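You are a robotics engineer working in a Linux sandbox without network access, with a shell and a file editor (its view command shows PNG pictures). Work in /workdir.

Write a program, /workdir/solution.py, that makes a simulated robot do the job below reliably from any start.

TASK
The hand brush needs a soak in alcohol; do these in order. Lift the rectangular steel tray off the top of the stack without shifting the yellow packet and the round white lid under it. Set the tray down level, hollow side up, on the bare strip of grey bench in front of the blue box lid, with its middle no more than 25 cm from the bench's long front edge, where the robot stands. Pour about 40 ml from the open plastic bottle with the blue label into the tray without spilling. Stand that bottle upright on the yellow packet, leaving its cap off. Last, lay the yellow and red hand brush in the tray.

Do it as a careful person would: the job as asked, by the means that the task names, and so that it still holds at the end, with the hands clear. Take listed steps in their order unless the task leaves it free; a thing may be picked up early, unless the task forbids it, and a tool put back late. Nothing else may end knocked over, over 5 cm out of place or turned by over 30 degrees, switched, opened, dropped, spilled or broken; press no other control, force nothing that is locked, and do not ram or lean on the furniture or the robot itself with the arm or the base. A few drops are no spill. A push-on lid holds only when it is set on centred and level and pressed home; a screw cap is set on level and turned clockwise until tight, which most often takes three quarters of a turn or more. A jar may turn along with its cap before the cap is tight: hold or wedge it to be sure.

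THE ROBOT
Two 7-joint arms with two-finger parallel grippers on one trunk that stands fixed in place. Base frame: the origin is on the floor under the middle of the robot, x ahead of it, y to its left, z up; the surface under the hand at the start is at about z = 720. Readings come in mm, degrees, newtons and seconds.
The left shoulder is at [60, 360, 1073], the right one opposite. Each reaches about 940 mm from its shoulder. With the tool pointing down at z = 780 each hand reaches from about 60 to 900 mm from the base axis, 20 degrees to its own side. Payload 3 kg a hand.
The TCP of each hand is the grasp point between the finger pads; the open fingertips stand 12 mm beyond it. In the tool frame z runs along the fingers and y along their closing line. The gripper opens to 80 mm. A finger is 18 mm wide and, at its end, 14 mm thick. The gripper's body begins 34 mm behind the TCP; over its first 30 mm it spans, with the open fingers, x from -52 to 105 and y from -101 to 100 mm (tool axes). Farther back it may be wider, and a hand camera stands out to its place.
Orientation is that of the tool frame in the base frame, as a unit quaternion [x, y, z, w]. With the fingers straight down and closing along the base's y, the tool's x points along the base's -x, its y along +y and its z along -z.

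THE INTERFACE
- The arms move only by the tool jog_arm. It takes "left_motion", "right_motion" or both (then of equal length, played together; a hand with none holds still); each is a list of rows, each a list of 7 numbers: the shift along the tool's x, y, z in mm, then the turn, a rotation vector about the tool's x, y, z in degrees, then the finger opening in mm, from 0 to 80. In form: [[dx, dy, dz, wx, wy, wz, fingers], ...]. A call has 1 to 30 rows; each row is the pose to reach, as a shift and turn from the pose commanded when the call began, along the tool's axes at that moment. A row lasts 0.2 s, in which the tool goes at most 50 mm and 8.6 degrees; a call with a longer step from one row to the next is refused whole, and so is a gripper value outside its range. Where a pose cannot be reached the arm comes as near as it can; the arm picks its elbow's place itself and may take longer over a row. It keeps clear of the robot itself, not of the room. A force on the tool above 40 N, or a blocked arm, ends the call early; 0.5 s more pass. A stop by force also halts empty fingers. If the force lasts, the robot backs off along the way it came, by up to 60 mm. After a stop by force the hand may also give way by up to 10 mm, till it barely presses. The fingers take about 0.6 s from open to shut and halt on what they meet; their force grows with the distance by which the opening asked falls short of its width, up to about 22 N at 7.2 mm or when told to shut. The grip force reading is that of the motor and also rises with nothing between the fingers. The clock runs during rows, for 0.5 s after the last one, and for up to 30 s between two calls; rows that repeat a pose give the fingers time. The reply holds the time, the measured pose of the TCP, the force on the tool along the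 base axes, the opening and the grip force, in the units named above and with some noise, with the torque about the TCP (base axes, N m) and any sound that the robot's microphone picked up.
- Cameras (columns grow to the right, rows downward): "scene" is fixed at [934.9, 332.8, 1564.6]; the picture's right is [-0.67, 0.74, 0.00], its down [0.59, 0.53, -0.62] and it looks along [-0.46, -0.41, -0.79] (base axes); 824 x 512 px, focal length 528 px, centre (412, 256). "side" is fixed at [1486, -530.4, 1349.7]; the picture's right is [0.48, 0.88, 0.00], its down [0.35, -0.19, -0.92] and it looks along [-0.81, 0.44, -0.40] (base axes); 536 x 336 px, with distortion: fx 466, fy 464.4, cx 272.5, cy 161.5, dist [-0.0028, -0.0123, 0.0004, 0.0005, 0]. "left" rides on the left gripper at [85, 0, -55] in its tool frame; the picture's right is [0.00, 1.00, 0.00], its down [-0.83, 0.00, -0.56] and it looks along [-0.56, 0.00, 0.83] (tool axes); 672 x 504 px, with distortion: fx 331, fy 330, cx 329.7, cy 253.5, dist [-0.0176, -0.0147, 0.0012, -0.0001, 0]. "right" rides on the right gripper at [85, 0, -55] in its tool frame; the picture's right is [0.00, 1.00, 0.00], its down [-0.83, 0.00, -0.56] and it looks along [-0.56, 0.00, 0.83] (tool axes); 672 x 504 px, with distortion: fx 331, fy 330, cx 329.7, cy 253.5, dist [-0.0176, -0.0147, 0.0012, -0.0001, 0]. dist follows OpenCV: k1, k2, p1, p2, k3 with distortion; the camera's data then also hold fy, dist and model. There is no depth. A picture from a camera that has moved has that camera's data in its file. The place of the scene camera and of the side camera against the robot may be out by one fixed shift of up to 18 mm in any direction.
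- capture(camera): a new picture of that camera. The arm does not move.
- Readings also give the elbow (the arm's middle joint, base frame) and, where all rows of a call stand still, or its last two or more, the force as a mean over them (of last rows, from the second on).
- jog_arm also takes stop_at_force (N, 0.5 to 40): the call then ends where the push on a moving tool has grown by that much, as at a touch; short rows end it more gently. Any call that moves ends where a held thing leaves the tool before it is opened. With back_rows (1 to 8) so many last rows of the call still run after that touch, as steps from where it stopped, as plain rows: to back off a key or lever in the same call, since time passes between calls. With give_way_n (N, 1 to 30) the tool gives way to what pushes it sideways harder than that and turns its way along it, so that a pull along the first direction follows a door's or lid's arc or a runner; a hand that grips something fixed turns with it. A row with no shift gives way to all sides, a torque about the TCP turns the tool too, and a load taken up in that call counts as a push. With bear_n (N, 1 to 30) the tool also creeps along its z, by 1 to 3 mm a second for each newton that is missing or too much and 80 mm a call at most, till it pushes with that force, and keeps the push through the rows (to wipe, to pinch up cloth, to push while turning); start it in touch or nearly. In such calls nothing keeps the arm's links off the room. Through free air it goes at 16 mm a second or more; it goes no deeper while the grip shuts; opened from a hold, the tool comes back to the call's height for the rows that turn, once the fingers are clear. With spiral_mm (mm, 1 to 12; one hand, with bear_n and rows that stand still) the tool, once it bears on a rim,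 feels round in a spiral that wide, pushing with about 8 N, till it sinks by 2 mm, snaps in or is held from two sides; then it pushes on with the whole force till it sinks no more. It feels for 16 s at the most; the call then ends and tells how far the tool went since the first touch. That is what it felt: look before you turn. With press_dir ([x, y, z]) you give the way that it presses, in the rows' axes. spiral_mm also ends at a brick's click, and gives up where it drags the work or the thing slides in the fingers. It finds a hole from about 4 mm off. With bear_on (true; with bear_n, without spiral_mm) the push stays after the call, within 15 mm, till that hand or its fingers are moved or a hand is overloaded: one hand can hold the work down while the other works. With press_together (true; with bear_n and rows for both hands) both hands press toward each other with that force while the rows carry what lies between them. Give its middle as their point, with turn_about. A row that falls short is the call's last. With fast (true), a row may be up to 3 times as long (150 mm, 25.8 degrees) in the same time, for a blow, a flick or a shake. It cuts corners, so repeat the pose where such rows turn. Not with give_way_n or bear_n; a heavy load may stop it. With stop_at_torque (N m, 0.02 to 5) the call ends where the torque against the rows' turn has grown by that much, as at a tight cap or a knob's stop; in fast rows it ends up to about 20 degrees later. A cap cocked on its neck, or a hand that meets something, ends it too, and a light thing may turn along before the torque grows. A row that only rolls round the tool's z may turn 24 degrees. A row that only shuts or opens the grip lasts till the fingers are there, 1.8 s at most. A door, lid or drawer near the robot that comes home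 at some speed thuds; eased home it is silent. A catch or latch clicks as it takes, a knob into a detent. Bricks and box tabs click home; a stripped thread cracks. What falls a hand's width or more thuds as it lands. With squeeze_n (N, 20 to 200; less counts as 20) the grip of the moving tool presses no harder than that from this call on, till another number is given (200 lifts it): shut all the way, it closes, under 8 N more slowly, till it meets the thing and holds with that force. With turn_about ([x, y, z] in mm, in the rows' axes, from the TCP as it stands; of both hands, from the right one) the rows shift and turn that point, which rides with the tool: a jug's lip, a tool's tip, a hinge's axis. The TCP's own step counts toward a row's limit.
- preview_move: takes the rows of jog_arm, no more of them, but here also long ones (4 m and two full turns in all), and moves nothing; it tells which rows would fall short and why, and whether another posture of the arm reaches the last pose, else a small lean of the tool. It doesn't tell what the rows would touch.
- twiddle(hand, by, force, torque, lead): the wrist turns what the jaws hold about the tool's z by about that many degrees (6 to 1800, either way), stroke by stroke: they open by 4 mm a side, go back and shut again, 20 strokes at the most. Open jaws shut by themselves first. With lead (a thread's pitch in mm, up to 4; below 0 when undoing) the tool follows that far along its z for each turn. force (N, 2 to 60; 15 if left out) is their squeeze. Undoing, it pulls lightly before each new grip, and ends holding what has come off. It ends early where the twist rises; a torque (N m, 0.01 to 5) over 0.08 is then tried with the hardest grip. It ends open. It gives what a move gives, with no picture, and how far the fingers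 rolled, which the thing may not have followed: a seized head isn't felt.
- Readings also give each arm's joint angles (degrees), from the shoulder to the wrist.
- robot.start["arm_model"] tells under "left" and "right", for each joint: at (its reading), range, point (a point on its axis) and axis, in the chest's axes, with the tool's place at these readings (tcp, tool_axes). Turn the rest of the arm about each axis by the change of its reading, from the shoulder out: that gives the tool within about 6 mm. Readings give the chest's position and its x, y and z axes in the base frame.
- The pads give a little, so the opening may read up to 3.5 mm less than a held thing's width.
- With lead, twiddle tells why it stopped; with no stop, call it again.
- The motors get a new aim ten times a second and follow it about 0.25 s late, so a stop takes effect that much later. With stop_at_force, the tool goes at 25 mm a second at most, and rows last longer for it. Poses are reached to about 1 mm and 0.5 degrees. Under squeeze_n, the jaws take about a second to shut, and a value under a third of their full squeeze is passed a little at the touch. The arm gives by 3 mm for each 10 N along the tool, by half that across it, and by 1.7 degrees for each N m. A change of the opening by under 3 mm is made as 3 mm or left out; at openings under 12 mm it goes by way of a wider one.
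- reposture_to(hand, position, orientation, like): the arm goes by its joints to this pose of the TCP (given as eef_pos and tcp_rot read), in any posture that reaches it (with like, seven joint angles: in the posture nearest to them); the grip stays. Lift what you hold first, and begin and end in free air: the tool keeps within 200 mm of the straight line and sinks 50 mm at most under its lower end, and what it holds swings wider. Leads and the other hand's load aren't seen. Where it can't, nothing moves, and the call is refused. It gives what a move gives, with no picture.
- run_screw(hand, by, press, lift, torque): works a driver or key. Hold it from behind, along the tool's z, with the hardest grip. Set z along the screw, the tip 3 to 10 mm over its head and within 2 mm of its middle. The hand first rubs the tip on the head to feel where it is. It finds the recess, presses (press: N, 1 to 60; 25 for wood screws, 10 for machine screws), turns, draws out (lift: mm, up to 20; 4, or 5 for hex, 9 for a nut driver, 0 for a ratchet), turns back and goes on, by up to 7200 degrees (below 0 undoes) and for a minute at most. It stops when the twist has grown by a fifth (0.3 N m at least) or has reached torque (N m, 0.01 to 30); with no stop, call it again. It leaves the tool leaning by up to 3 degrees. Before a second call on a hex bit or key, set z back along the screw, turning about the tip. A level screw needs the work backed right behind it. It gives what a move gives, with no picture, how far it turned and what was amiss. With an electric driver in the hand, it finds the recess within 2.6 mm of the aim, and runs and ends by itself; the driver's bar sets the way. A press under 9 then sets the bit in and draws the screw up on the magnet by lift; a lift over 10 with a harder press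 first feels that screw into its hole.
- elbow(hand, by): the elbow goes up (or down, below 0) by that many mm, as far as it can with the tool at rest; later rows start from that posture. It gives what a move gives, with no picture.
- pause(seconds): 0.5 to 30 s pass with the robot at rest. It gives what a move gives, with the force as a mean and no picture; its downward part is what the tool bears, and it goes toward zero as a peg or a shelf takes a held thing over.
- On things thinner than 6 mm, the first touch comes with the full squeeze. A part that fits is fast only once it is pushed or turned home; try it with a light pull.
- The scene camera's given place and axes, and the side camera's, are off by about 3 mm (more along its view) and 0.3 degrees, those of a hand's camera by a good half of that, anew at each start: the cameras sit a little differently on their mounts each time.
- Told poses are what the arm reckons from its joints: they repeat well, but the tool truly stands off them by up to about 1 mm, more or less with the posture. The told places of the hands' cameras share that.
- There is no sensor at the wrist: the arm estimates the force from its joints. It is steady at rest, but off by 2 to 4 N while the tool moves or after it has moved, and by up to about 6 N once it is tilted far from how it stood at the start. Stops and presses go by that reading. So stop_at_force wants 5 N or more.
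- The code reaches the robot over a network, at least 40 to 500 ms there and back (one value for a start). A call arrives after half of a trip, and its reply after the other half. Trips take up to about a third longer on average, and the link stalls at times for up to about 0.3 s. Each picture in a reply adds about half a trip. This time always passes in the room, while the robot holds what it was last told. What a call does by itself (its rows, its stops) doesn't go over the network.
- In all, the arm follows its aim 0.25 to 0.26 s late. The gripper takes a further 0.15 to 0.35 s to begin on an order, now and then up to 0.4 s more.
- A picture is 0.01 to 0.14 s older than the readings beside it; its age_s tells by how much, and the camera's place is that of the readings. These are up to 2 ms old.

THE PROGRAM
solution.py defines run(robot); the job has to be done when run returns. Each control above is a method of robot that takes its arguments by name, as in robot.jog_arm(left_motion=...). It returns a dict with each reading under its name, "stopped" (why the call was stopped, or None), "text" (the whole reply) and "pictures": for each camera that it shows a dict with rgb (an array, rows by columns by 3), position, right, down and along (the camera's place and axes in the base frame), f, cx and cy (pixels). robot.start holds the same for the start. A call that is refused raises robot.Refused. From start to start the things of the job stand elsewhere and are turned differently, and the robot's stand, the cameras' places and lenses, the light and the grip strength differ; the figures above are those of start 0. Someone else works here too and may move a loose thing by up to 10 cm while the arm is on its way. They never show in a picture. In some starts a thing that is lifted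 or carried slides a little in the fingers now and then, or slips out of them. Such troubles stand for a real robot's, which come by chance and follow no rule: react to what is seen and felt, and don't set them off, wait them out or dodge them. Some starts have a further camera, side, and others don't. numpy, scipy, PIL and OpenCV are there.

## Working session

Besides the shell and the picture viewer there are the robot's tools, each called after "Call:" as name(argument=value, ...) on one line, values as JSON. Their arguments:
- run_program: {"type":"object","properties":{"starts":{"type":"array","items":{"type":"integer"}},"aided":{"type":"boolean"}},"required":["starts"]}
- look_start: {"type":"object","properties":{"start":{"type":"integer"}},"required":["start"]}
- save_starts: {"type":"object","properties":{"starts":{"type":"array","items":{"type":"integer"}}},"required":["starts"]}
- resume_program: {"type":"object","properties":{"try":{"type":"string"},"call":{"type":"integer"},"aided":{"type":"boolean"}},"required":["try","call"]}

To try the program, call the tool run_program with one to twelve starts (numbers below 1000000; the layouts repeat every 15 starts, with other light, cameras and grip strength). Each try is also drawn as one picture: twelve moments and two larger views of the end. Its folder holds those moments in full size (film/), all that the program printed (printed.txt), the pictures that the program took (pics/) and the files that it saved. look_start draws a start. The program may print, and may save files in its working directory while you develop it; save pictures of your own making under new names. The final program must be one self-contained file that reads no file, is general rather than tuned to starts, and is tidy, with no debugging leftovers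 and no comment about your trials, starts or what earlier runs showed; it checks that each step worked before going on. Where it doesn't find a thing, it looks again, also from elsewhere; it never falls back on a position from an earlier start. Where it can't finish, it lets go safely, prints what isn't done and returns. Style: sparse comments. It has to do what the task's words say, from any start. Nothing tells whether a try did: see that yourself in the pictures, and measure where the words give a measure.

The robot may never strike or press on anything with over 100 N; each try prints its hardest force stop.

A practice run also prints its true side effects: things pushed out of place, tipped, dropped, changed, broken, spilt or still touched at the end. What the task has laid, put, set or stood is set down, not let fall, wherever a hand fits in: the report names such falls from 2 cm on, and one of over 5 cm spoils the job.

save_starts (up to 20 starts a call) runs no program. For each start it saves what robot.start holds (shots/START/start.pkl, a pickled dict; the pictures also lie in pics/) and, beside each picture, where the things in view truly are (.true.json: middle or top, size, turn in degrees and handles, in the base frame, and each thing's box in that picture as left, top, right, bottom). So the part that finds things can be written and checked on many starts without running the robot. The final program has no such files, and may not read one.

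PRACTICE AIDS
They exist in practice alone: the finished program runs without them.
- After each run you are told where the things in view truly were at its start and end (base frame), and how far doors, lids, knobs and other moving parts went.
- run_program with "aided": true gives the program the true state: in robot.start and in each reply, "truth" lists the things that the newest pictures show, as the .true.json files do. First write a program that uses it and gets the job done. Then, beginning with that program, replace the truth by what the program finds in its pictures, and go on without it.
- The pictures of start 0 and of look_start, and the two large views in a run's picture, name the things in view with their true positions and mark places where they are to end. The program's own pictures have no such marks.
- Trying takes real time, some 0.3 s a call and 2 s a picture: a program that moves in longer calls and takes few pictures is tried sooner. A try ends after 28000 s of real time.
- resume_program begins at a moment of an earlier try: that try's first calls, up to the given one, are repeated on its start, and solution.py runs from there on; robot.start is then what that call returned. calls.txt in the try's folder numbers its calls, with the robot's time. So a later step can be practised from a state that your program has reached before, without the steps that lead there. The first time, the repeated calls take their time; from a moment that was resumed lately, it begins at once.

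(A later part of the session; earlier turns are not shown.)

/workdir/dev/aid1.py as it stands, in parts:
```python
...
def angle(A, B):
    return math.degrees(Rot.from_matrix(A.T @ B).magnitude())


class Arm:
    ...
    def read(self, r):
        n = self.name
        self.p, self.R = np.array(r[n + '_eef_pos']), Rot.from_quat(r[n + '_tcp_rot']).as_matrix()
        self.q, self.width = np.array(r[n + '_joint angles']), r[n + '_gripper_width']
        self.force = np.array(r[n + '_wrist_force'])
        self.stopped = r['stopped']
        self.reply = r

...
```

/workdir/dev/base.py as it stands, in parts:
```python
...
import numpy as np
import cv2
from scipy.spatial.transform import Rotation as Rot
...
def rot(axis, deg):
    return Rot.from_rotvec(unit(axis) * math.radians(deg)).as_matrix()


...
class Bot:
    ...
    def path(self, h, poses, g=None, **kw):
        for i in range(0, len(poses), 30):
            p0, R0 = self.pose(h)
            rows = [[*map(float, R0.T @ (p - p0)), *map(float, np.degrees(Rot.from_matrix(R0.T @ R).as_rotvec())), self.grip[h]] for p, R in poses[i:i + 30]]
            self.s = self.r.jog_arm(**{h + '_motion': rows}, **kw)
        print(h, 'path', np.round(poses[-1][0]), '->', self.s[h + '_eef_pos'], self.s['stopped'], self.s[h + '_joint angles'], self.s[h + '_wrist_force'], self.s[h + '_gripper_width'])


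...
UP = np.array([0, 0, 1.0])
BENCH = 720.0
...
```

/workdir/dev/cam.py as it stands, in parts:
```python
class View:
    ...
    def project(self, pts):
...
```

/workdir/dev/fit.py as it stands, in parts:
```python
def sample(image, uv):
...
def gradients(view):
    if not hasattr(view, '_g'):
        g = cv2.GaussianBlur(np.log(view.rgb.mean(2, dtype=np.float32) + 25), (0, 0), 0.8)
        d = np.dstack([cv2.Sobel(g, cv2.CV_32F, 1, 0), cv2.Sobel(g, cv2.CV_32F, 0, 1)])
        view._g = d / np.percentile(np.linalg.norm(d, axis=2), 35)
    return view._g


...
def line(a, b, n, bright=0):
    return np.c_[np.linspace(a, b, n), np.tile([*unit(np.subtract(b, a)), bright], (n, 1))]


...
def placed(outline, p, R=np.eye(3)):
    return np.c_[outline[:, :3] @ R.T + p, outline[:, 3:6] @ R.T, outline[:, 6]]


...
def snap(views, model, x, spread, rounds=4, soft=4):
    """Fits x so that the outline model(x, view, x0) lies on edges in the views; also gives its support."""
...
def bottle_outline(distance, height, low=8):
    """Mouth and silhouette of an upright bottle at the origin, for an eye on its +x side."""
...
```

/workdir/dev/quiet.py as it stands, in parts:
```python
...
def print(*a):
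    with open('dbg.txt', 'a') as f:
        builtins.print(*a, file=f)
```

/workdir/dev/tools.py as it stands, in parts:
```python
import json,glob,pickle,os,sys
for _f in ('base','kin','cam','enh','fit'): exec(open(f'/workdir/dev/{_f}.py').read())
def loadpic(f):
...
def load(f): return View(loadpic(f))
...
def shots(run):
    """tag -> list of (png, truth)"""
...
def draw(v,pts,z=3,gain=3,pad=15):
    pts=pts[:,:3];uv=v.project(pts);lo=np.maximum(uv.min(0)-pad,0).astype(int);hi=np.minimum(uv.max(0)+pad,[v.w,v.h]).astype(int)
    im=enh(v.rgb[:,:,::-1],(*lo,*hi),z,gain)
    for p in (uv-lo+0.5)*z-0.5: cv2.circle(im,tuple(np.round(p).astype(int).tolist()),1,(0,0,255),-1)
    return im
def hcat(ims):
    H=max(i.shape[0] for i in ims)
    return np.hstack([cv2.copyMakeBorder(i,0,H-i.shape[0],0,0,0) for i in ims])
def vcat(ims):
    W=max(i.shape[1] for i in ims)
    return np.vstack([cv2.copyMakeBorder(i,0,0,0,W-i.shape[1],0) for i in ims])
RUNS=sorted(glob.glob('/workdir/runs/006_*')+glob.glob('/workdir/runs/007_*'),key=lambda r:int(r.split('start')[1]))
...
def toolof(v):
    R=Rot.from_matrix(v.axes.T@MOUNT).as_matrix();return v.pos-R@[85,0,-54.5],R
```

View /workdir/v/a.png

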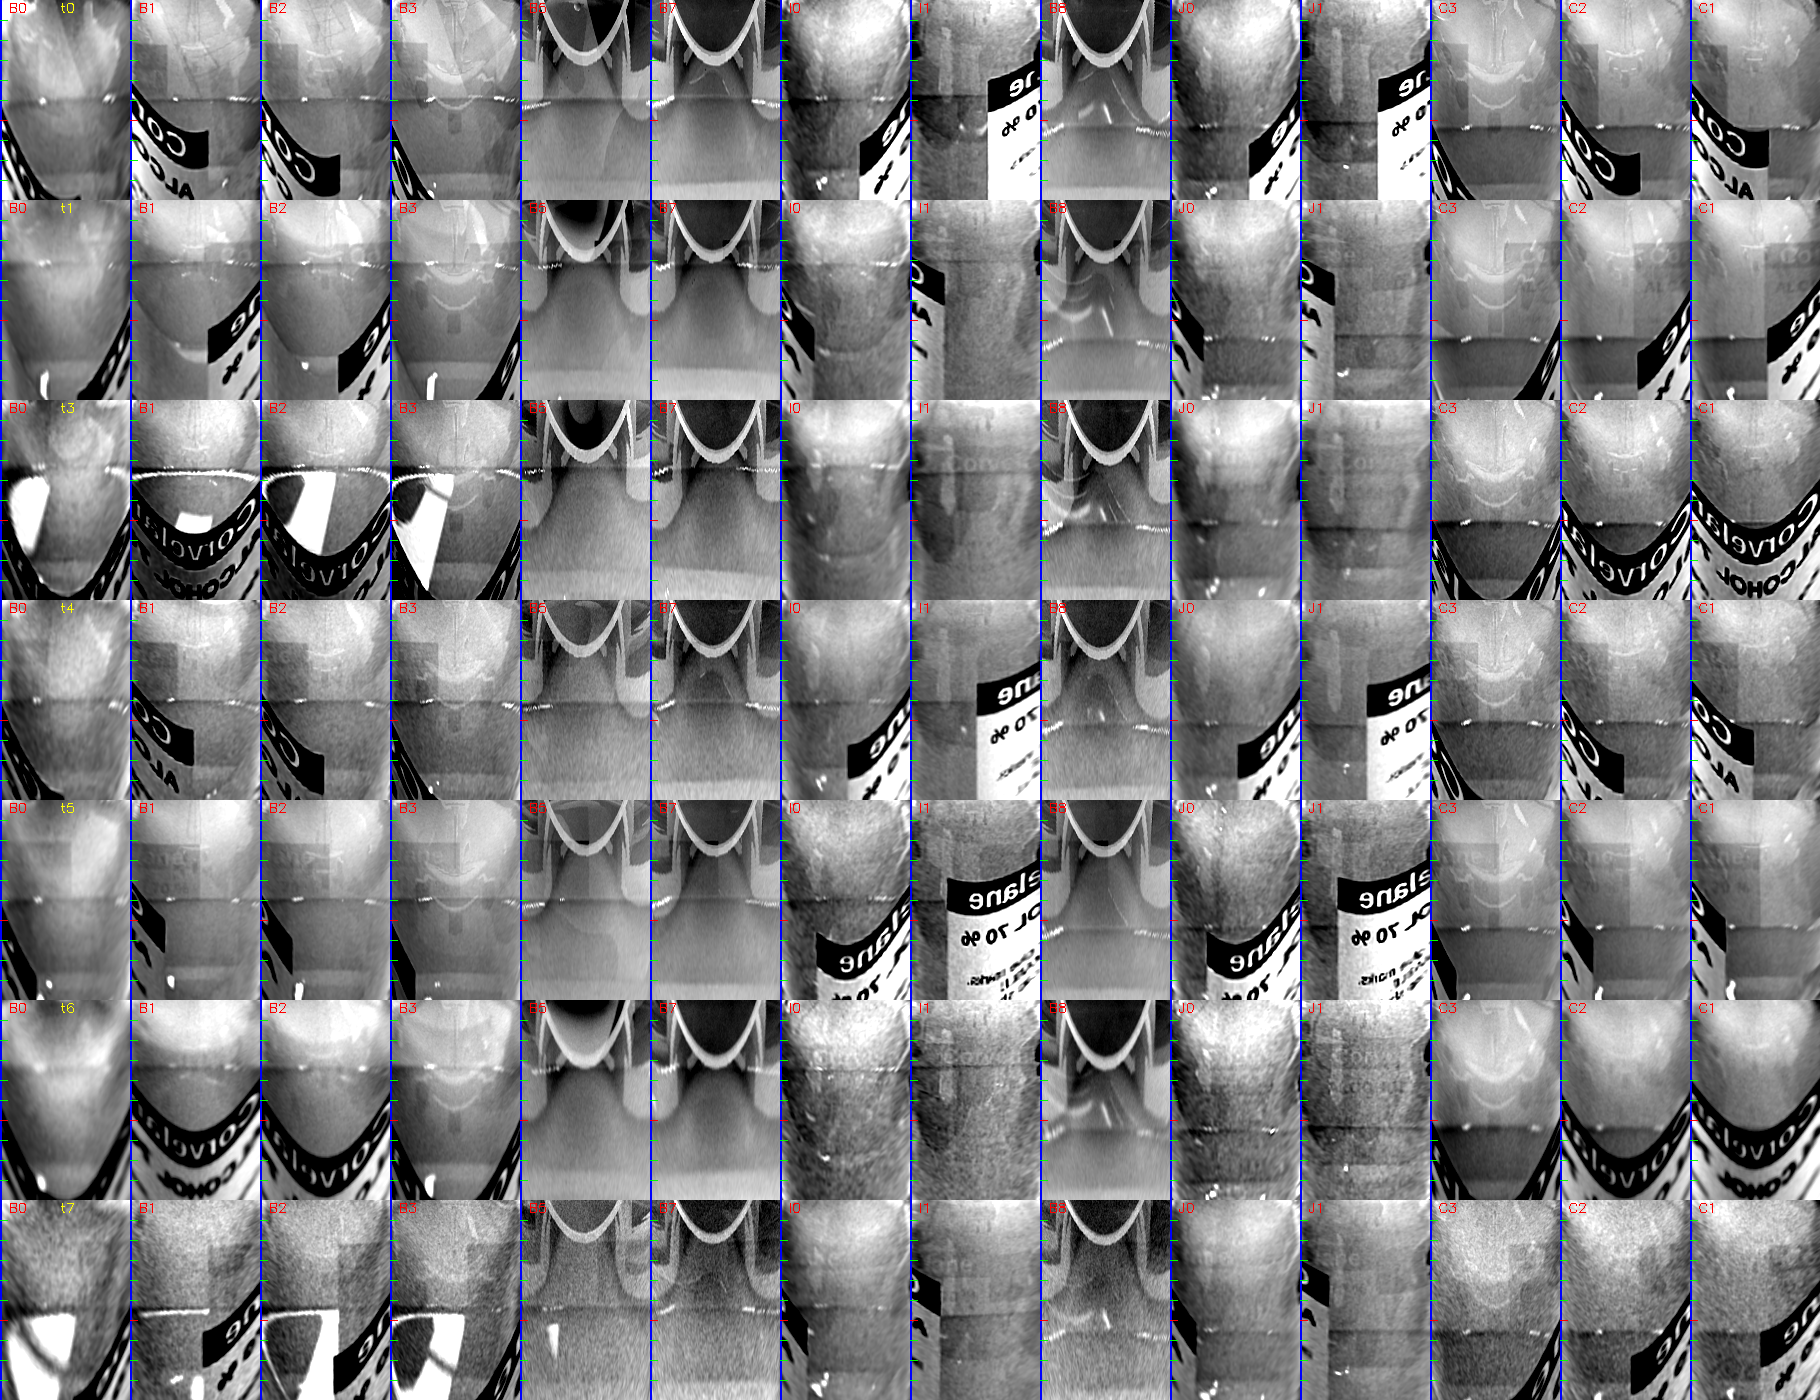

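```bash
cd /workdir; cat > dev/level.py <<'E'


HEIGHTS = np.arange(12, 104, 0.25)


def level_evidence(view, foot, axis):
    """For each height: how clearly the far wall turns darker below it."""
    e = view.pos - foot
    turns = np.linspace(-55, 55, 75)
    wall = arc(25.7, 0, math.degrees(math.atan2(e[1], e[0])) + 180 + turns)
    pts = foot + wall[:, :3] + HEIGHTS[:, None, None] * axis / axis[2]
    uv = view.project(pts)
    t = np.gradient(uv, axis=1)
    n = np.dstack([-t[..., 1], t[..., 0]]) / np.linalg.norm(t, axis=2, keepdims=True)
    n *= np.sign((n * np.gradient(uv, axis=0)).sum(2, keepdims=True))
    step = np.clip((sample(gradients(view), uv) * n).sum(2), -2, 3)
    rows, columns = np.mgrid[:len(HEIGHTS), :len(turns)].astype(np.float32)
    slanted = [cv2.remap(step, columns, rows + np.float32(s * turns / 55), cv2.INTER_LINEAR).mean(1) for s in range(-6, 7, 2)]
    best = np.max(slanted, 0)
    return best - median_filter(best, 49)
E
sed -i 's/^import cv2$/import cv2\nfrom scipy.ndimage import median_filter/' dev/base.py
sed -i "s/'enh','fit')/'enh','fit','level')/" dev/tools.py
cat > /tmp/m2.py <<'E'
exec(open('/workdir/dev/tools.py').read())
P=pickle.load(open('/tmp/poses.pkl','rb'))
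for r in RUNS:
    o=[]
    for t in ('B0','B1','B2','B3','B5','B7','B8','C3','C2','C1'):
        f,foot,Rb,_=P[r][t];v=load(f)
        e=level_evidence(v,foot,Rb[:,2]);k=e.argmax();second=e[np.abs(HEIGHTS-HEIGHTS[k])>4].max()
        o.append(f'{HEIGHTS[k]:5.1f} {e[k]:.1f}/{second:.1f}')
    f,foot,Rb,_=P[r]['P']
    print(r[-2:],' |'.join(o),' tilt %.1f'%math.degrees(math.acos(Rb[2,2])))
E
python3 /tmp/m2.py; grep END runs/00[67]*/dbg.txt | cut -c6-40 | tr '\n' ' '
```

```text
t0 103.8 0.8/0.8 | 60.5 2.8/1.0 | 60.5 2.1/1.1 | 60.5 2.0/1.5 | 60.8 3.4/0.7 | 61.2 2.7/0.9 | 46.8 2.2/1.3 | 46.0 2.3/1.3 | 46.5 2.7/1.0 | 47.2 1.6/1.0  tilt 86.0
t1  79.2 1.6/1.5 | 79.0 1.2/0.5 | 78.2 1.9/1.6 | 78.0 1.9/1.2 | 79.0 2.1/0.8 | 77.8 1.6/1.3 | 40.5 2.2/1.4 | 40.2 2.1/1.4 | 41.2 1.8/1.1 | 12.5 1.3/0.8  tilt 87.6
t3 103.8 0.7/0.6 | 71.8 2.5/1.9 | 77.8 1.6/0.8 | 76.8 2.3/0.5 | 76.8 2.1/0.5 | 75.8 1.3/0.5 | 12.0 1.4/1.3 | 48.5 2.2/1.0 | 48.2 2.5/1.1 | 50.0 0.9/0.9  tilt 85.6
t4  61.0 1.5/0.7 | 59.5 2.8/0.9 | 60.5 2.3/0.9 | 59.5 2.5/1.4 | 59.0 1.9/0.6 | 58.2 2.0/0.9 | 48.2 1.9/1.2 | 48.5 1.9/1.4 | 48.8 2.8/0.7 | 49.2 2.2/1.1  tilt 85.4
t5  88.5 1.6/1.5 | 60.5 2.5/1.0 | 60.8 2.4/1.5 | 61.0 2.1/1.8 | 60.2 3.0/0.8 | 61.2 2.9/1.2 | 45.5 2.7/1.2 | 45.8 1.9/1.6 | 46.5 2.2/1.3 | 46.5 1.8/1.0  tilt 85.9
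t6  76.8 1.8/1.1 | 76.5 1.6/1.4 | 76.2 1.4/1.0 | 76.5 2.3/1.2 | 77.8 1.6/0.5 | 76.5 2.0/0.5 | 44.5 1.6/1.0 | 46.2 1.9/1.3 | 46.2 2.2/0.9 | 21.0 1.4/0.6  tilt 86.0
t7  57.8 1.4/0.8 | 57.8 1.7/1.3 | 57.5 1.8/1.1 | 57.2 1.7/1.0 | 56.5 1.8/1.4 | 89.5 1.6/1.4 | 88.8 1.1/0.9 | 44.0 1.6/1.0 | 44.2 1.9/0.8 | 43.2 1.5/1.1  tilt 86.5
t8  77.0 2.2/0.9 | 76.8 2.0/0.9 | 77.0 1.7/0.5 | 77.0 2.6/1.3 | 77.2 1.1/0.5 | 12.0 1.0/0.5 | 69.8 1.5/1.4 | 47.2 2.0/1.2 | 47.8 2.6/0.6 | 86.2 0.8/0.7  tilt 85.7
t9  61.5 0.9/0.8 | 60.8 2.5/1.6 | 60.8 2.2/0.7 | 60.5 1.9/0.7 | 60.8 2.8/0.9 | 60.2 2.2/1.2 | 59.0 1.2/0.9 | 37.2 3.1/1.0 | 39.8 0.9/0.5 | 19.8 1.5/0.8  tilt 88.0
10  67.5 1.8/1.3 | 68.0 1.9/0.7 | 68.2 2.2/0.9 | 67.2 1.9/0.9 | 67.5 2.7/1.2 | 66.5 2.2/0.6 | 48.0 1.6/1.2 | 48.0 2.1/1.3 | 48.5 2.6/0.7 | 48.2 2.0/0.8  tilt 85.5
11  88.0 1.2/0.4 | 88.0 1.2/0.8 | 88.0 1.6/0.7 | 88.2 1.7/1.4 | 89.5 2.2/2.1 | 75.0 1.2/0.5 | 41.8 1.3/0.7 | 42.5 1.9/1.8 | 88.0 2.2/2.0 | 42.2 2.6/1.6  tilt 86.9
12  72.2 1.9/0.8 | 71.2 2.6/0.7 | 71.8 2.4/1.0 | 71.0 2.4/1.2 | 71.2 2.7/1.4 | 71.8 2.2/1.7 | 89.8 1.8/1.7 | 47.5 2.1/1.1 | 47.8 2.4/1.1 | 47.5 2.1/0.9  tilt 85.6
13  58.2 0.8/0.4 | 58.2 2.1/1.0 | 59.0 1.8/0.5 | 59.5 1.8/1.1 | 59.0 1.7/1.0 | 58.0 1.5/0.9 | 57.2 2.9/0.5 | 58.2 2.5/0.5 | 58.5 2.6/1.0 | 58.8 2.4/1.2  tilt 81.4
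007_start0/dbg.txt:END 86.087920482 007_start10/dbg.txt:END 85.69316031 007_start11/dbg.txt:END 85.74703667 007_start12/dbg.txt:END 85.61442324 007_start13/dbg.txt:END 85.94983526 007_start3/dbg.txt:END 86.029183469 007_start4/dbg.txt:END 85.782835365 007_start5/dbg.txt:END 86.057398009 007_start6/dbg.txt:END 86.212063742 007_start7/dbg.txt:END 86.285840441 007_start8/dbg.txt:END 85.838404229 007_start9/dbg.txt:END 86.241660539 
```

```bash
cd /workdir; cat > dev/find.py <<'E'


def scan(view, outline, spots, turns, blur):
    """Edge evidence for the outline at each of the spots, turned about the vertical by its turn."""
    g = gradients(view)
    g = (g[..., 0] + 1j * g[..., 1]) ** 2
    g /= np.abs(g) + 25
    field = cv2.GaussianBlur(np.dstack([g.real, g.imag]).astype(np.float32), (0, 0), blur)
    spin = np.exp(1j * np.radians(turns))[:, None]

    def seen(p):
        xy = spin * (p[:, 0] + 1j * p[:, 1])
        return view.project(spots[:, None] + np.dstack([xy.real, xy.imag, np.broadcast_to(p[:, 2], xy.shape)]))

    uv = seen(outline[:, :3])
    t = (seen(outline[:, :3] + outline[:, 3:6]) - uv) @ [1, 1j]
    return -(sample(field, uv) @ [1, 1j] * np.exp(-2j * np.angle(t))).real.mean(1)


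def grid(*axes):
    return np.stack(np.meshgrid(*axes), -1).reshape(-1, len(axes))


def peaks(spots, score, count, apart):
    for _ in range(count):
        best = spots[score.argmax()]
        yield best
        score = np.where(np.linalg.norm(spots - best, axis=1) > apart, score, -1e9)


def find_bottle(views, area):
    (x0, x1), (y0, y1) = area
    spots = grid(np.arange(x0, x1, 3.0), np.arange(y0, y1, 3.0), [BENCH])
    score = 0
    for v in views:
        e = v.pos - spots
        score = score + scan(v, bottle_outline(350, e[0, 2])[::3], spots, np.degrees(np.arctan2(e[:, 1], e[:, 0])), 1.0)
    fits = [snap(views, standing, s, [3, 3, 0.5], rounds=3) for s in peaks(spots, score, 6, 12)]
    return fits


def rim(length=130, width=90, corner=14):
    a, b = length / 2 - corner, width / 2 - corner
    parts = []
    for k, (x, y) in enumerate(((a, b), (b, a)) * 2):
        quarter = np.vstack([line([x + corner, -y, 0], [x + corner, y, 0], int(y / 3)), placed(arc(corner, 0, np.array([22.5, 45, 67.5])), [x, y, 0])])
        parts.append(placed(quarter, 0, rot(UP, 90 * k)))
    return np.vstack(parts)


RIM = rim()


def tray_frame(x):
    return x[:3], Rot.from_euler('ZYX', x[3:], degrees=True).as_matrix()


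def find_tray(views, area, heights):
    (x0, x1), (y0, y1) = area
    poses = grid(np.arange(x0, x1, 5.0), np.arange(y0, y1, 5.0), heights, np.arange(-180, 0, 10.0))
    score = sum(scan(v, RIM[::4], poses[:, :3], poses[:, 3], 2.0) for v in views)
    fits = [snap(views, lambda x, v, x0: placed(RIM, *tray_frame(x)), [*p, 0, 0], [3, 3, 3, 3, 1, 1], soft=10) for p in peaks(poses, score, 4, 15)]
    return fits
E
sed -i "s/'fit','level')/'fit','level','find')/" dev/tools.py
cat > /tmp/m2.py <<'E'
exec(open('/workdir/dev/tools.py').read())
import time
for r in RUNS:
    s=shots(r);V={t:load(s[t][0][0]) for t in ('L1','L2','R1','R2','T1')};T=s['L2'][0][1]
    foot=np.array(T['bottle']['centre'])-[0,0,75]
    t0=time.time()
    f=find_bottle([V[t] for t in ('L1','L2','R1','R2')],((200,680),(-620,200)))
    t1=time.time()
    print(r[-2:],foot[:2],[(int(np.linalg.norm(x-foot)),round(float(sc),2)) for x,sc in f],round(t1-t0,1))
    c=np.array(T['tray']['centre'])+[0,0,9]
    f=find_tray([V['L1'],V['L2']],((c[0]-60,c[0]+60),(c[1]-60,c[1]+60)),[780])
    print('      tray',f[0][0]-[*c,-90,0,0],[(int(np.linalg.norm(x[:3]-c)),round(float(sc),2)) for x,sc in f],round(time.time()-t1,1))
E
python3 /tmp/m2.py; grep -B3 -A22 "left the tool" runs/007_start9/dbg.txt | cut -c1-200
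```

```text
t0 [ 275. -195.] [(2, 0.33), (2, 0.34), (254, 0.13), (257, 0.14), (204, 0.11), (172, 0.11)] 3.2
      tray [-2.4 -1.7 -4.2  0.1  0.5  0.9] [(5, 0.48), (14, 0.34), (10, 0.44), (5, 0.13)] 0.3
t1 [386. -75.] [(1, 0.35), (1, 0.35), (1, 0.36), (54, 0.12), (24, 0.12), (225, 0.11)] 3.1
      tray [ 0.   0.7 -4.5 -0.2 -0.5 -1.1] [(4, 0.55), (14, 0.28), (12, 0.38), (4, 0.12)] 0.3
t3 [ 483. -346.] [(3, 0.24), (6, 0.17), (408, 0.1), (410, 0.14), (409, 0.11), (389, 0.15)] 3.1
      tray [-0.1 -2.4 -5.2  0.1 -0.2  0. ] [(5, 0.67), (15, 0.43), (12, 0.16), (11, 0.32)] 0.2
t4 [ 420. -232.] [(1, 0.29), (1, 0.28), (1, 0.28), (25, 0.11), (52, 0.11), (297, 0.09)] 2.9
      tray [ 0.3 -1.1 -6.2 -0.3  0.2  2.7] [(6, 0.57), (10, 0.34), (10, 0.27), (11, 0.4)] 0.2
t5 [ 402. -351.] [(2, 0.22), (393, 0.11), (386, 0.14), (339, 0.11), (401, 0.09), (375, 0.12)] 3.0
      tray [-1.4 -1.7 -5.2  0.3  0.8 -1.1] [(5, 0.59), (5, 0.15), (13, 0.41), (15, 0.5)] 0.2
t6 [ 362. -130.] [(3, 0.3), (3, 0.29), (3, 0.29), (185, 0.1), (165, 0.11), (53, 0.12)] 2.8
      tray [ 1.3 -1.6 -5.9 -0.1  0.8  0.5] [(6, 0.52), (16, 0.35), (9, 0.16), (5, 0.36)] 0.3
t7 [504. -39.] [(3, 0.32), (131, 0.14), (3, 0.32), (127, 0.14), (173, 0.08), (209, 0.09)] 2.9
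      tray [-12.   -1.7   1.    0.2   1.3  -1.5] [(12, 0.34), (9, 0.44), (4, 0.31), (23, 0.22)] 0.2
t8 [ 383. -257.] [(1, 0.25), (1, 0.26), (76, 0.11), (54, 0.11), (350, 0.12), (56, 0.11)] 2.8
      tray [  3.1   0.8 -12.4  -0.3  -2.6  -0.7] [(12, 0.56), (6, 0.31), (10, 0.48), (18, 0.26)] 0.2
t9 [ 387. -306.] [(2, 0.22), (11, 0.12), (499, 0.09), (99, 0.1), (56, 0.1), (100, 0.09)] 2.7
      tray [  1.1   1.5 -13.4  -0.   -0.9  -3.1] [(13, 0.53), (13, 0.53), (19, 0.27), (7, 0.43)] 0.2
10 [ 469. -382.] [(2, 0.24), (2, 0.23), (426, 0.16), (426, 0.15), (441, 0.1), (434, 0.09)] 2.9
      tray [-1.5 -0.5 -5.  -0.1  0.8  1.4] [(5, 0.68), (15, 0.44), (15, 0.44), (4, 0.71)] 0.2
11 [ 287. -350.] [(2, 0.28), (355, 0.1), (321, 0.1), (384, 0.11), (391, 0.12), (401, 0.15)] 3.1
      tray [ 2.6 -0.7 -6.2  0.1 -1.3 -0.5] [(6, 0.56), (17, 0.41), (16, 0.14), (17, 0.41)] 0.3
12 [ 348. -279.] [(4, 0.23), (248, 0.11), (266, 0.1), (283, 0.14), (233, 0.1), (254, 0.1)] 3.1
      tray [-0.3 -2.7 -6.9 -0.4  0.9 -1.6] [(7, 0.6), (16, 0.32), (16, 0.4), (18, 0.15)] 0.2
13 [ 346. -385.] [(3, 0.19), (428, 0.09), (397, 0.11), (380, 0.09), (429, 0.11), (365, 0.1)] 2.9
      tray [-2.  -1.7 -5.3  0.  -0.6 -0.5] [(5, 0.54), (5, 0.12), (9, 0.38), (16, 0.49)] 0.3
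21 left [386.  50. 803.] d=[ 0.1  0.5 -0.2] a=0.2 q=[ 30.  17.   9. 147. -38.  12. -15.] F=[-0.4 -0.8 -0.6] w=2.3 
   moved steel dish for used swabs [429.0, 50.0, 789.0] -90.0 5
  shot T4
24 left [420. 290. 803.] d=[0.1 0.3 0.3] a=0.1 q=[  3.  10.  -2. 162. -45.  -0. -44.] F=[ 0.7 -0.3  0.2] w=0.0 NOT OK stopped in row 13 (left hand): the held thing left the tool; the commanded pose is
   moved steel dish for used swabs [466.0, 285.0, 729.0] -90.0 0
  shot T5
31 left [420. 290. 758.] d=[-0.2  0.3 -0.1] a=0.0 q=[ 26.  23. -24. 158. -52. -11. -34.] F=[-1.9 -0.5  1.3] w=0.0 
33 left [420. 290. 734.] d=[-0.1  0.4 16.5] a=0.0 q=[ 28.  26. -26. 157. -51. -13. -34.] F=[0.5 0.8 1. ] w=0.0 NOT OK stopped in row 7 (left hand): the force on the tool changed by as much as was aske
34 left [419. 290. 750.] d=[0.1 0.  0. ] a=0.1 q=[ 28.  26. -26. 157. -51. -13. -34.] F=[0.5 0.8 0.9] w=23.9 
36 left [414. 290. 790.] d=[-0.  -0.4 -0.2] a=0.1 q=[ 14.  14. -13. 161. -52.  -4. -36.] F=[-1.9  0.2 -0.5] w=23.9 
38 left [463. 290. 900.] d=[-0.4 -0.3 -0.7] a=0.2 q=[-15.  -6.  26. 154.   5.  30. -84.] F=[-0.9  1.9 -2.3] w=79.4 
  shot T6
40 left [ 480.  480. 1020.] d=[-0.1  0.6 -0.5] a=0.4 q=[ -24.  -16.    8.  144.    3.   52. -109.] F=[-1.6 -0.5  0.3] w=79.4 
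41 right [ 392. -459.  938.] d=[-0.   0.1 -0.2] a=0.4 q=[-27.  14. -16. 137.  46.  99.  19.] F=[ 2.8 -0.4  2.8] w=80.0 
  shot B0
43 right [ 392. -459.  838.] d=[0.3 0.6 0.1] a=0.6 q=[-27.  30. -14. 132.  49.  93.  10.] F=[ 1.7 -0.5  3.2] w=80.0 
  shot B1
44 right [ 391. -419.  833.] d=[ 0.1 -0.7 -0.7] a=0.3 q=[-24.  28. -12. 137.  52.  89.  10.] F=[2.2 0.1 1.9] w=80.0 
  shot B2
46 right [ 389. -369.  813.] d=[-0.  -0.6 -1.1] a=0.2 q=[-22.  29.  -8. 141.  58.  84.   7.] F=[ 1.2 -0.6  3.4] w=80.0 
  shot B3
48 right [ 387. -309.  808.] d=[-0.  -1.2 -1.4] a=0.2 q=[-18.  28.  -4. 145.  66.  79.   6.] F=[2.3 0.4 2.8] w=80.0 
  shot B4
50 right [ 387. -310.  807.] d=[-0.1 -0.1  0.2] a=0.2 q=[-18.  28.  -4. 145.  66.  79.   6.] F=[2.4 0.2 2.5] w=53.2 
  shot B5
51 right [ 387. -309.  823.] d=[-0.2  0.3  0.2] a=0.2 q=[-18.  24.  -4. 147.  65.  80.   8.] F=[1.9 1.1 1.3] w=53.2 
```

```bash
cd /workdir; cat > /tmp/m2.py <<'E'
exec(open('/workdir/dev/tools.py').read())
rows=[]
for r in (RUNS[2],RUNS[7]):
    s=shots(r);ims=[]
    for t in ('L1','T1','T2','T6'):
        f,T=s[t][0];v=load(f);c=np.array(T['tray']['centre'])+[0,0,9]
        o=placed(RIM,c,rot(UP,-90))
        uv=v.project(o[:,:3]);z=520/(np.ptp(uv,axis=0).max()+30)
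        ims.append(draw(v,o[::2],z,1))
    rows.append(hcat(ims))
cv2.imwrite('/workdir/v/a.png',vcat(rows))
E
python3 /tmp/m2.py
```

```text
(no output)
```

View /workdir/v/a.png

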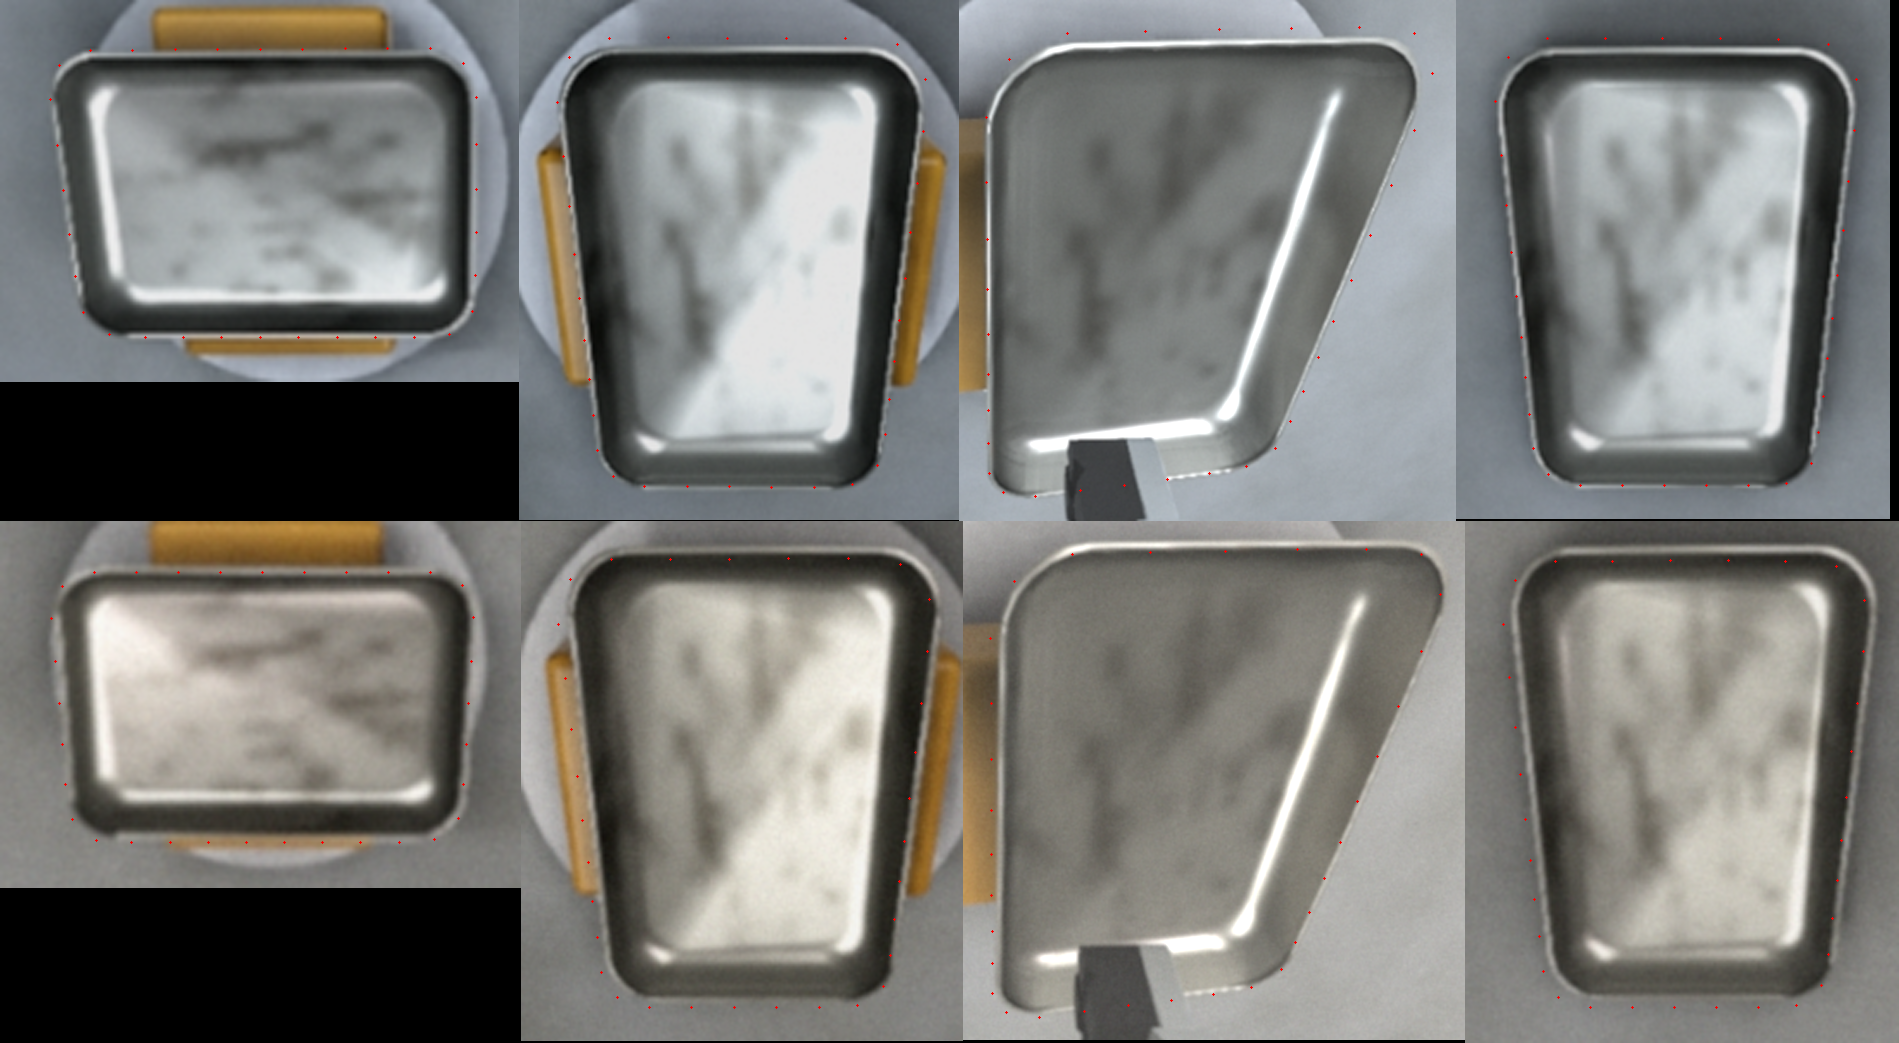

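```bash
cd /workdir; cat >> dev/find.py <<'E'


PADS = np.vstack([line([ax, s * ay, az], [bx, s * by, bz], 7, -s) for s in (1, -1) for ax, ay, az, bx, by, bz in (
    (9, 43, 9.6, 9, 47, 9.6), (9, 49, 7, 9, 49, -4), (-9, 46, -4.9, -9, 42, -4.9), (7, 47.35, -6, -7, 47.35, -6))])
E
sed -i 's/def rim(length=130, width=90, corner=14)/def rim(length=127, width=87, corner=12.5)/; s/\[x + corner, y, 0\], int(y \/ 3))/[x + corner, y, 0], int(y \/ 3), 1)/; s/np.array(\[22.5, 45, 67.5\]))/np.array([22.5, 45, 67.5]), 1)/' dev/find.py
cat >> dev/tools.py <<'E'
_cal={}
def cal(run,hand):
    if (run,hand) not in _cal:
        s=shots(run);vs=[load(s[t][0][0]) for t in (('L1','L2') if hand=='left' else ('R1','R2'))]
        def mod(x,v,x0):
            p,R=toolof(v);return placed(PADS,p-v.axes.T@x,R)
        _cal[run,hand]=snap(vs,mod,[0,0,0],[2.5]*3,soft=10)[0]
    return _cal[run,hand]
def cload(f):
    v=load(f);run=os.path.dirname(os.path.dirname(f));hand=f[:-4].split('_')[-1]
    if hand in('left','right'): v.pos=v.pos+v.axes.T@cal(run,hand)
    return v
E
cat > /tmp/m2.py <<'E'
exec(open('/workdir/dev/tools.py').read())
import time
E=[]
for r in RUNS:
    s=shots(r);V={t:cload(s[t][0][0]) for t in ('L1','L2','T1','T2','T6')};T=s['L2'][0][1]
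    c=np.array(T['tray']['centre'])+[0,0,9]
    f=find_tray([V['L1'],V['L2']],((c[0]-60,c[0]+60),(c[1]-60,c[1]+60)),[780])
    x=f[0][0]
    y,sc=snap([V[t] for t in('L1','L2','T1','T2')],lambda x,v,x0:placed(RIM,*tray_frame(x)),x,[2,2,2,1,1,1],soft=10)
    def mod(g,v,g0):
        o=RIM.copy();o[:,0]*=g[6]/127;o[:,1]*=g[7]/87;return placed(o,*tray_frame(g[:6]))
    g,_=snap([V[t] for t in('L1','L2','T1','T2')],mod,[*y,127,87],[1,1,1,1,1,1,1,1],soft=10)
    c6=np.array(s['T6'][0][1]['tray']['centre'])+[0,0,9]
    f6=find_tray([V['T6']],((c6[0]-100,c6[0]+100),(c6[1]-100,c6[1]+100)),[738])
    print(r[-2:],x-[*c,-90,0,0],[round(float(sc),2) for x,sc in f],y-[*c,-90,0,0],round(sc,2),g[6:],round(g[2],1),f6[0][0]-[*c6,-90,0,0],[round(float(sc),2) for x,sc in f6])
E
python3 /tmp/m2.py
```

```text
t0 [-1.  -1.  -1.1  0.1  0.3  0.1] [0.76, 0.43, 0.07, 0.31] [-1.4 -0.9 -0.8  0.   0.   0.4] 0.67 [126.7  86.9] 779.1 [-0.9 -0.4 -1.6  0.3 -0.2  1. ] [0.77, 0.43, 0.41, 0.29]
t1 [ 0.3  1.3 -3.3 -0.3 -1.4 -1. ] [0.64, 0.24, 0.37, 0.13] [-0.1  0.9 -1.9  0.   0.2  0.3] 0.65 [126.6  86.7] 778.3 [-0.5  0.2 -2.5  0.3  0.1  1. ] [0.75, 0.31, 0.3, 0.09]
t3 [-0.5 -1.3 -2.3  0.   0.3 -0.1] [0.79, 0.44, 0.08, 0.23] [-0.4 -1.1 -2.   0.2 -0.1  0.5] 0.74 [126.8  86.7] 778.2 [-0.6 -1.5 -2.9  0.1 -0.4  1.5] [0.78, 0.41, 0.08, 0.24]
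t4 [ 0.5 -1.  -2.2 -0.4  1.4 -0.8] [0.64, 0.64, 0.38, 0.37] [ 0.3 -0.2 -1.  -0.1  0.4  0.1] 0.63 [126.6  86.5] 779.1 [ 0.6 -0.4 -1.4  0.1  0.2  1.3] [0.76, 0.4, 0.41, 0.76]
t5 [-0.2 -0.5 -0.8  0.3  0.8 -0.2] [0.74, 0.43, 0.43, 0.21] [-0.5 -0.6 -1.4  0.3 -0.   0.8] 0.67 [126.9  87.1] 778.5 [-0.2 -0.9 -1.1  0.2  0.   1.1] [0.71, 0.37, 0.3, 0.37]
t6 [ 1.4  0.5 -1.2 -0.   0.8 -0.2] [0.74, 0.41, 0.74, 0.21] [ 1.   0.5 -1.3  0.   0.2  0.3] 0.62 [127.2  86.9] 778.5 [ 0.7 -0.3 -1.9  0.1  0.3  0.8] [0.73, 0.38, 0.39, 0.18]
t7 [-0.  -1.5 -1.4  0.2 -0.   0.6] [0.62, 0.36, 0.08, 0.29] [ 0.3 -1.3 -1.2  0.1  0.1  0.4] 0.65 [126.5  86.7] 779.4 [ 0.9 -0.8 -1.8  0.3 -0.   0.4] [0.71, 0.4, 0.22, 0.74]
t8 [ 2.1  0.1 -4.7 -0.8 -2.4 -1. ] [0.59, 0.05, 0.14, 0.17] [ 1.6 -0.4 -3.2 -0.4 -0.9 -2. ] 0.45 [125.6  86.2] 779.2 [ 0.6  0.  -2.8  0.2 -0.2  1.8] [0.7, 0.37, 0.37, 0.38]
t9 [-0.6  0.6 -3.3 -0.  -1.2 -0.9] [0.59, 0.22, 0.35, 0.35] [-0.5  0.5 -2.5 -0.1  0.  -1. ] 0.55 [126.3  86.5] 778.9 [-0.5  0.  -2.4  0.1 -0.2  0.9] [0.69, 0.4, 0.29, 0.32]
10 [-0.7  0.5 -0.8  0.   0.5  0.8] [0.66, 0.41, 0.42, 0.09] [-0.5  0.5 -1.  -0.   0.2 -0.1] 0.69 [126.6  86.8] 779.1 [-0.7  0.3 -1.8  0.4  0.   0.3] [0.76, 0.4, 0.31, 0.74]
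11 [ 0.  -0.8 -3.3  0.1 -0.2 -0.1] [0.8, 0.44, 0.08, 0.8] [ 0.4  0.1 -1.1  0.2  0.2  0.2] 0.65 [126.6  86.3] 779.2 [ 0.8 -0.5 -2.4  0.2 -0.4  1. ] [0.77, 0.4, 0.4, 0.77]
12 [-0.6 -0.6 -3.5  0.2  0.   0.4] [0.58, 0.33, 0.34, 0.58] [ 0.   0.1 -1.7  0.1 -0.2  0.3] 0.63 [126.5  86.3] 778.9 [ 0.   0.3 -3.3  0.1 -0.6  1.3] [0.74, 0.4, 0.4, 0.74]
13 [-0.8 -0.5 -1.6  0.   0.6  0.3] [0.75, 0.42, 0.42, 0.19] [-0.7 -0.2 -1.  -0.   0.3 -0. ] 0.7 [126.3  86.5] 779.4 [-1.2 -0.8 -2.4  0.3 -0.2  0.8] [0.75, 0.37, 0.3, 0.11]
```

```bash
cd /workdir; sed -i 's/def rim(length=127, width=87, corner=12.5)/def rim(length=126.4, width=86.5, corner=12.5)/' dev/find.py; cat > /tmp/m.py <<'E'
exec(open('/workdir/dev/tools.py').read())
s=shots('/workdir/runs/007_start8')
ims=[cv2.imread(s[t][0][0]) for t in ('H1','H2','H3','H6','H7','H9')]
cv2.imwrite('/workdir/v/a.png',vcat([hcat(ims[:3]),hcat(ims[3:])]))
print(s['H9'][0][1]['brush'],s['H9'][0][1]['tray'])
E
python3 /tmp/m.py; tail -22 runs/007_start8/dbg.txt | cut -c1-170
```

```text
{'name': 'yellow hand brush', 'centre': [463.0, 311.0, 738.0], 'size': [155.0, 32.0, 24.0], 'yaw': -90.0, 'tilt': 1, 'foot_top_z': [724.0, 751.0]} {'name': 'steel dish for used swabs', 'centre': [463.0, 290.0, 729.0], 'size': [130.0, 90.0, 18.0], 'yaw': -90.0, 'tilt': 0, 'foot_top_z': [720.0, 738.0]}
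  shot H3
161 left [866. 126. 743.] d=[-1.1  0.1 -0.1] a=0.2 q=[ 14.  80.   6.  42. -11.  42. -53.] F=[-0.7  1.4  0.4] w=43.5 
  shot H4
  shot H4s
164 left [866. 126. 743.] d=[-1.   0.2 -0.2] a=0.1 q=[ 14.  80.   6.  42. -11.  42. -53.] F=[-0.1  1.7  0.9] w=27.9 
  shot H5
166 left [866. 126. 763.] d=[-0.6 -0.  -0.3] a=0.2 q=[ 14.  76.   6.  46. -11.  42. -52.] F=[-0.4  2.8 -3.2] w=27.9 
   moved yellow hand brush [870.0, 112.0, 752.0] -72.0 0
  shot H6
168 left [837. 130. 839.] d=[-0.5  0.9 -1.1] a=0.2 q=[ 12.  57.   6.  69. -12.  38. -51.] F=[ 0.   2.1 -1.2] w=27.9 
173 left [463. 327. 836.] d=[-1.1 -0.3 -0.5] a=0.3 q=[-43.  10.  39. 163. -17.  -6. -78.] F=[ 0.2  1.4 -0.7] w=27.9 
   moved yellow hand brush [463.0, 312.0, 825.0] -90.0 0
  shot H7
175 left [463. 327. 761.] d=[-0.6  1.1 -0.3] a=0.2 q=[-13.  26.  12. 159.  -8. -19. -86.] F=[ 0.2  1.5 -1. ] w=27.9 
178 left [463. 327. 738.] d=[-0.7  0.  10.2] a=0.2 q=[-11.  28.  11. 158.  -7. -21. -87.] F=[-0.7  2.7 -0.2] w=27.9 NOT OK stopped in row 11 (left hand): the force on the
   moved yellow hand brush [463.0, 311.0, 738.0] -90.0 1
  shot H8
181 left [462. 327. 748.] d=[0. 0. 0.] a=0.0 q=[-11.  28.  11. 158.  -7. -21. -87.] F=[-0.6  2.6 -1. ] w=42.0 
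183 left [449. 333. 796.] d=[-0.4  0.6  0.5] a=0.0 q=[-20.  17.  17. 164. -13. -14. -83.] F=[-2.2  2.  -1.1] w=42.0 
185 left [463. 290. 900.] d=[-0.1  0.7  0.1] a=0.1 q=[-44.  -9.  56. 154.  14.  32. -91.] F=[-0.6  2.4 -2.1] w=80.0 
  shot H9
188 left [ 480.  450. 1020.] d=[ 0.8  0.7 -0.9] a=0.0 q=[ -48.  -20.   36.  144.   14.   53. -113.] F=[-1.1  2.4 -0.5] w=80.0 
```

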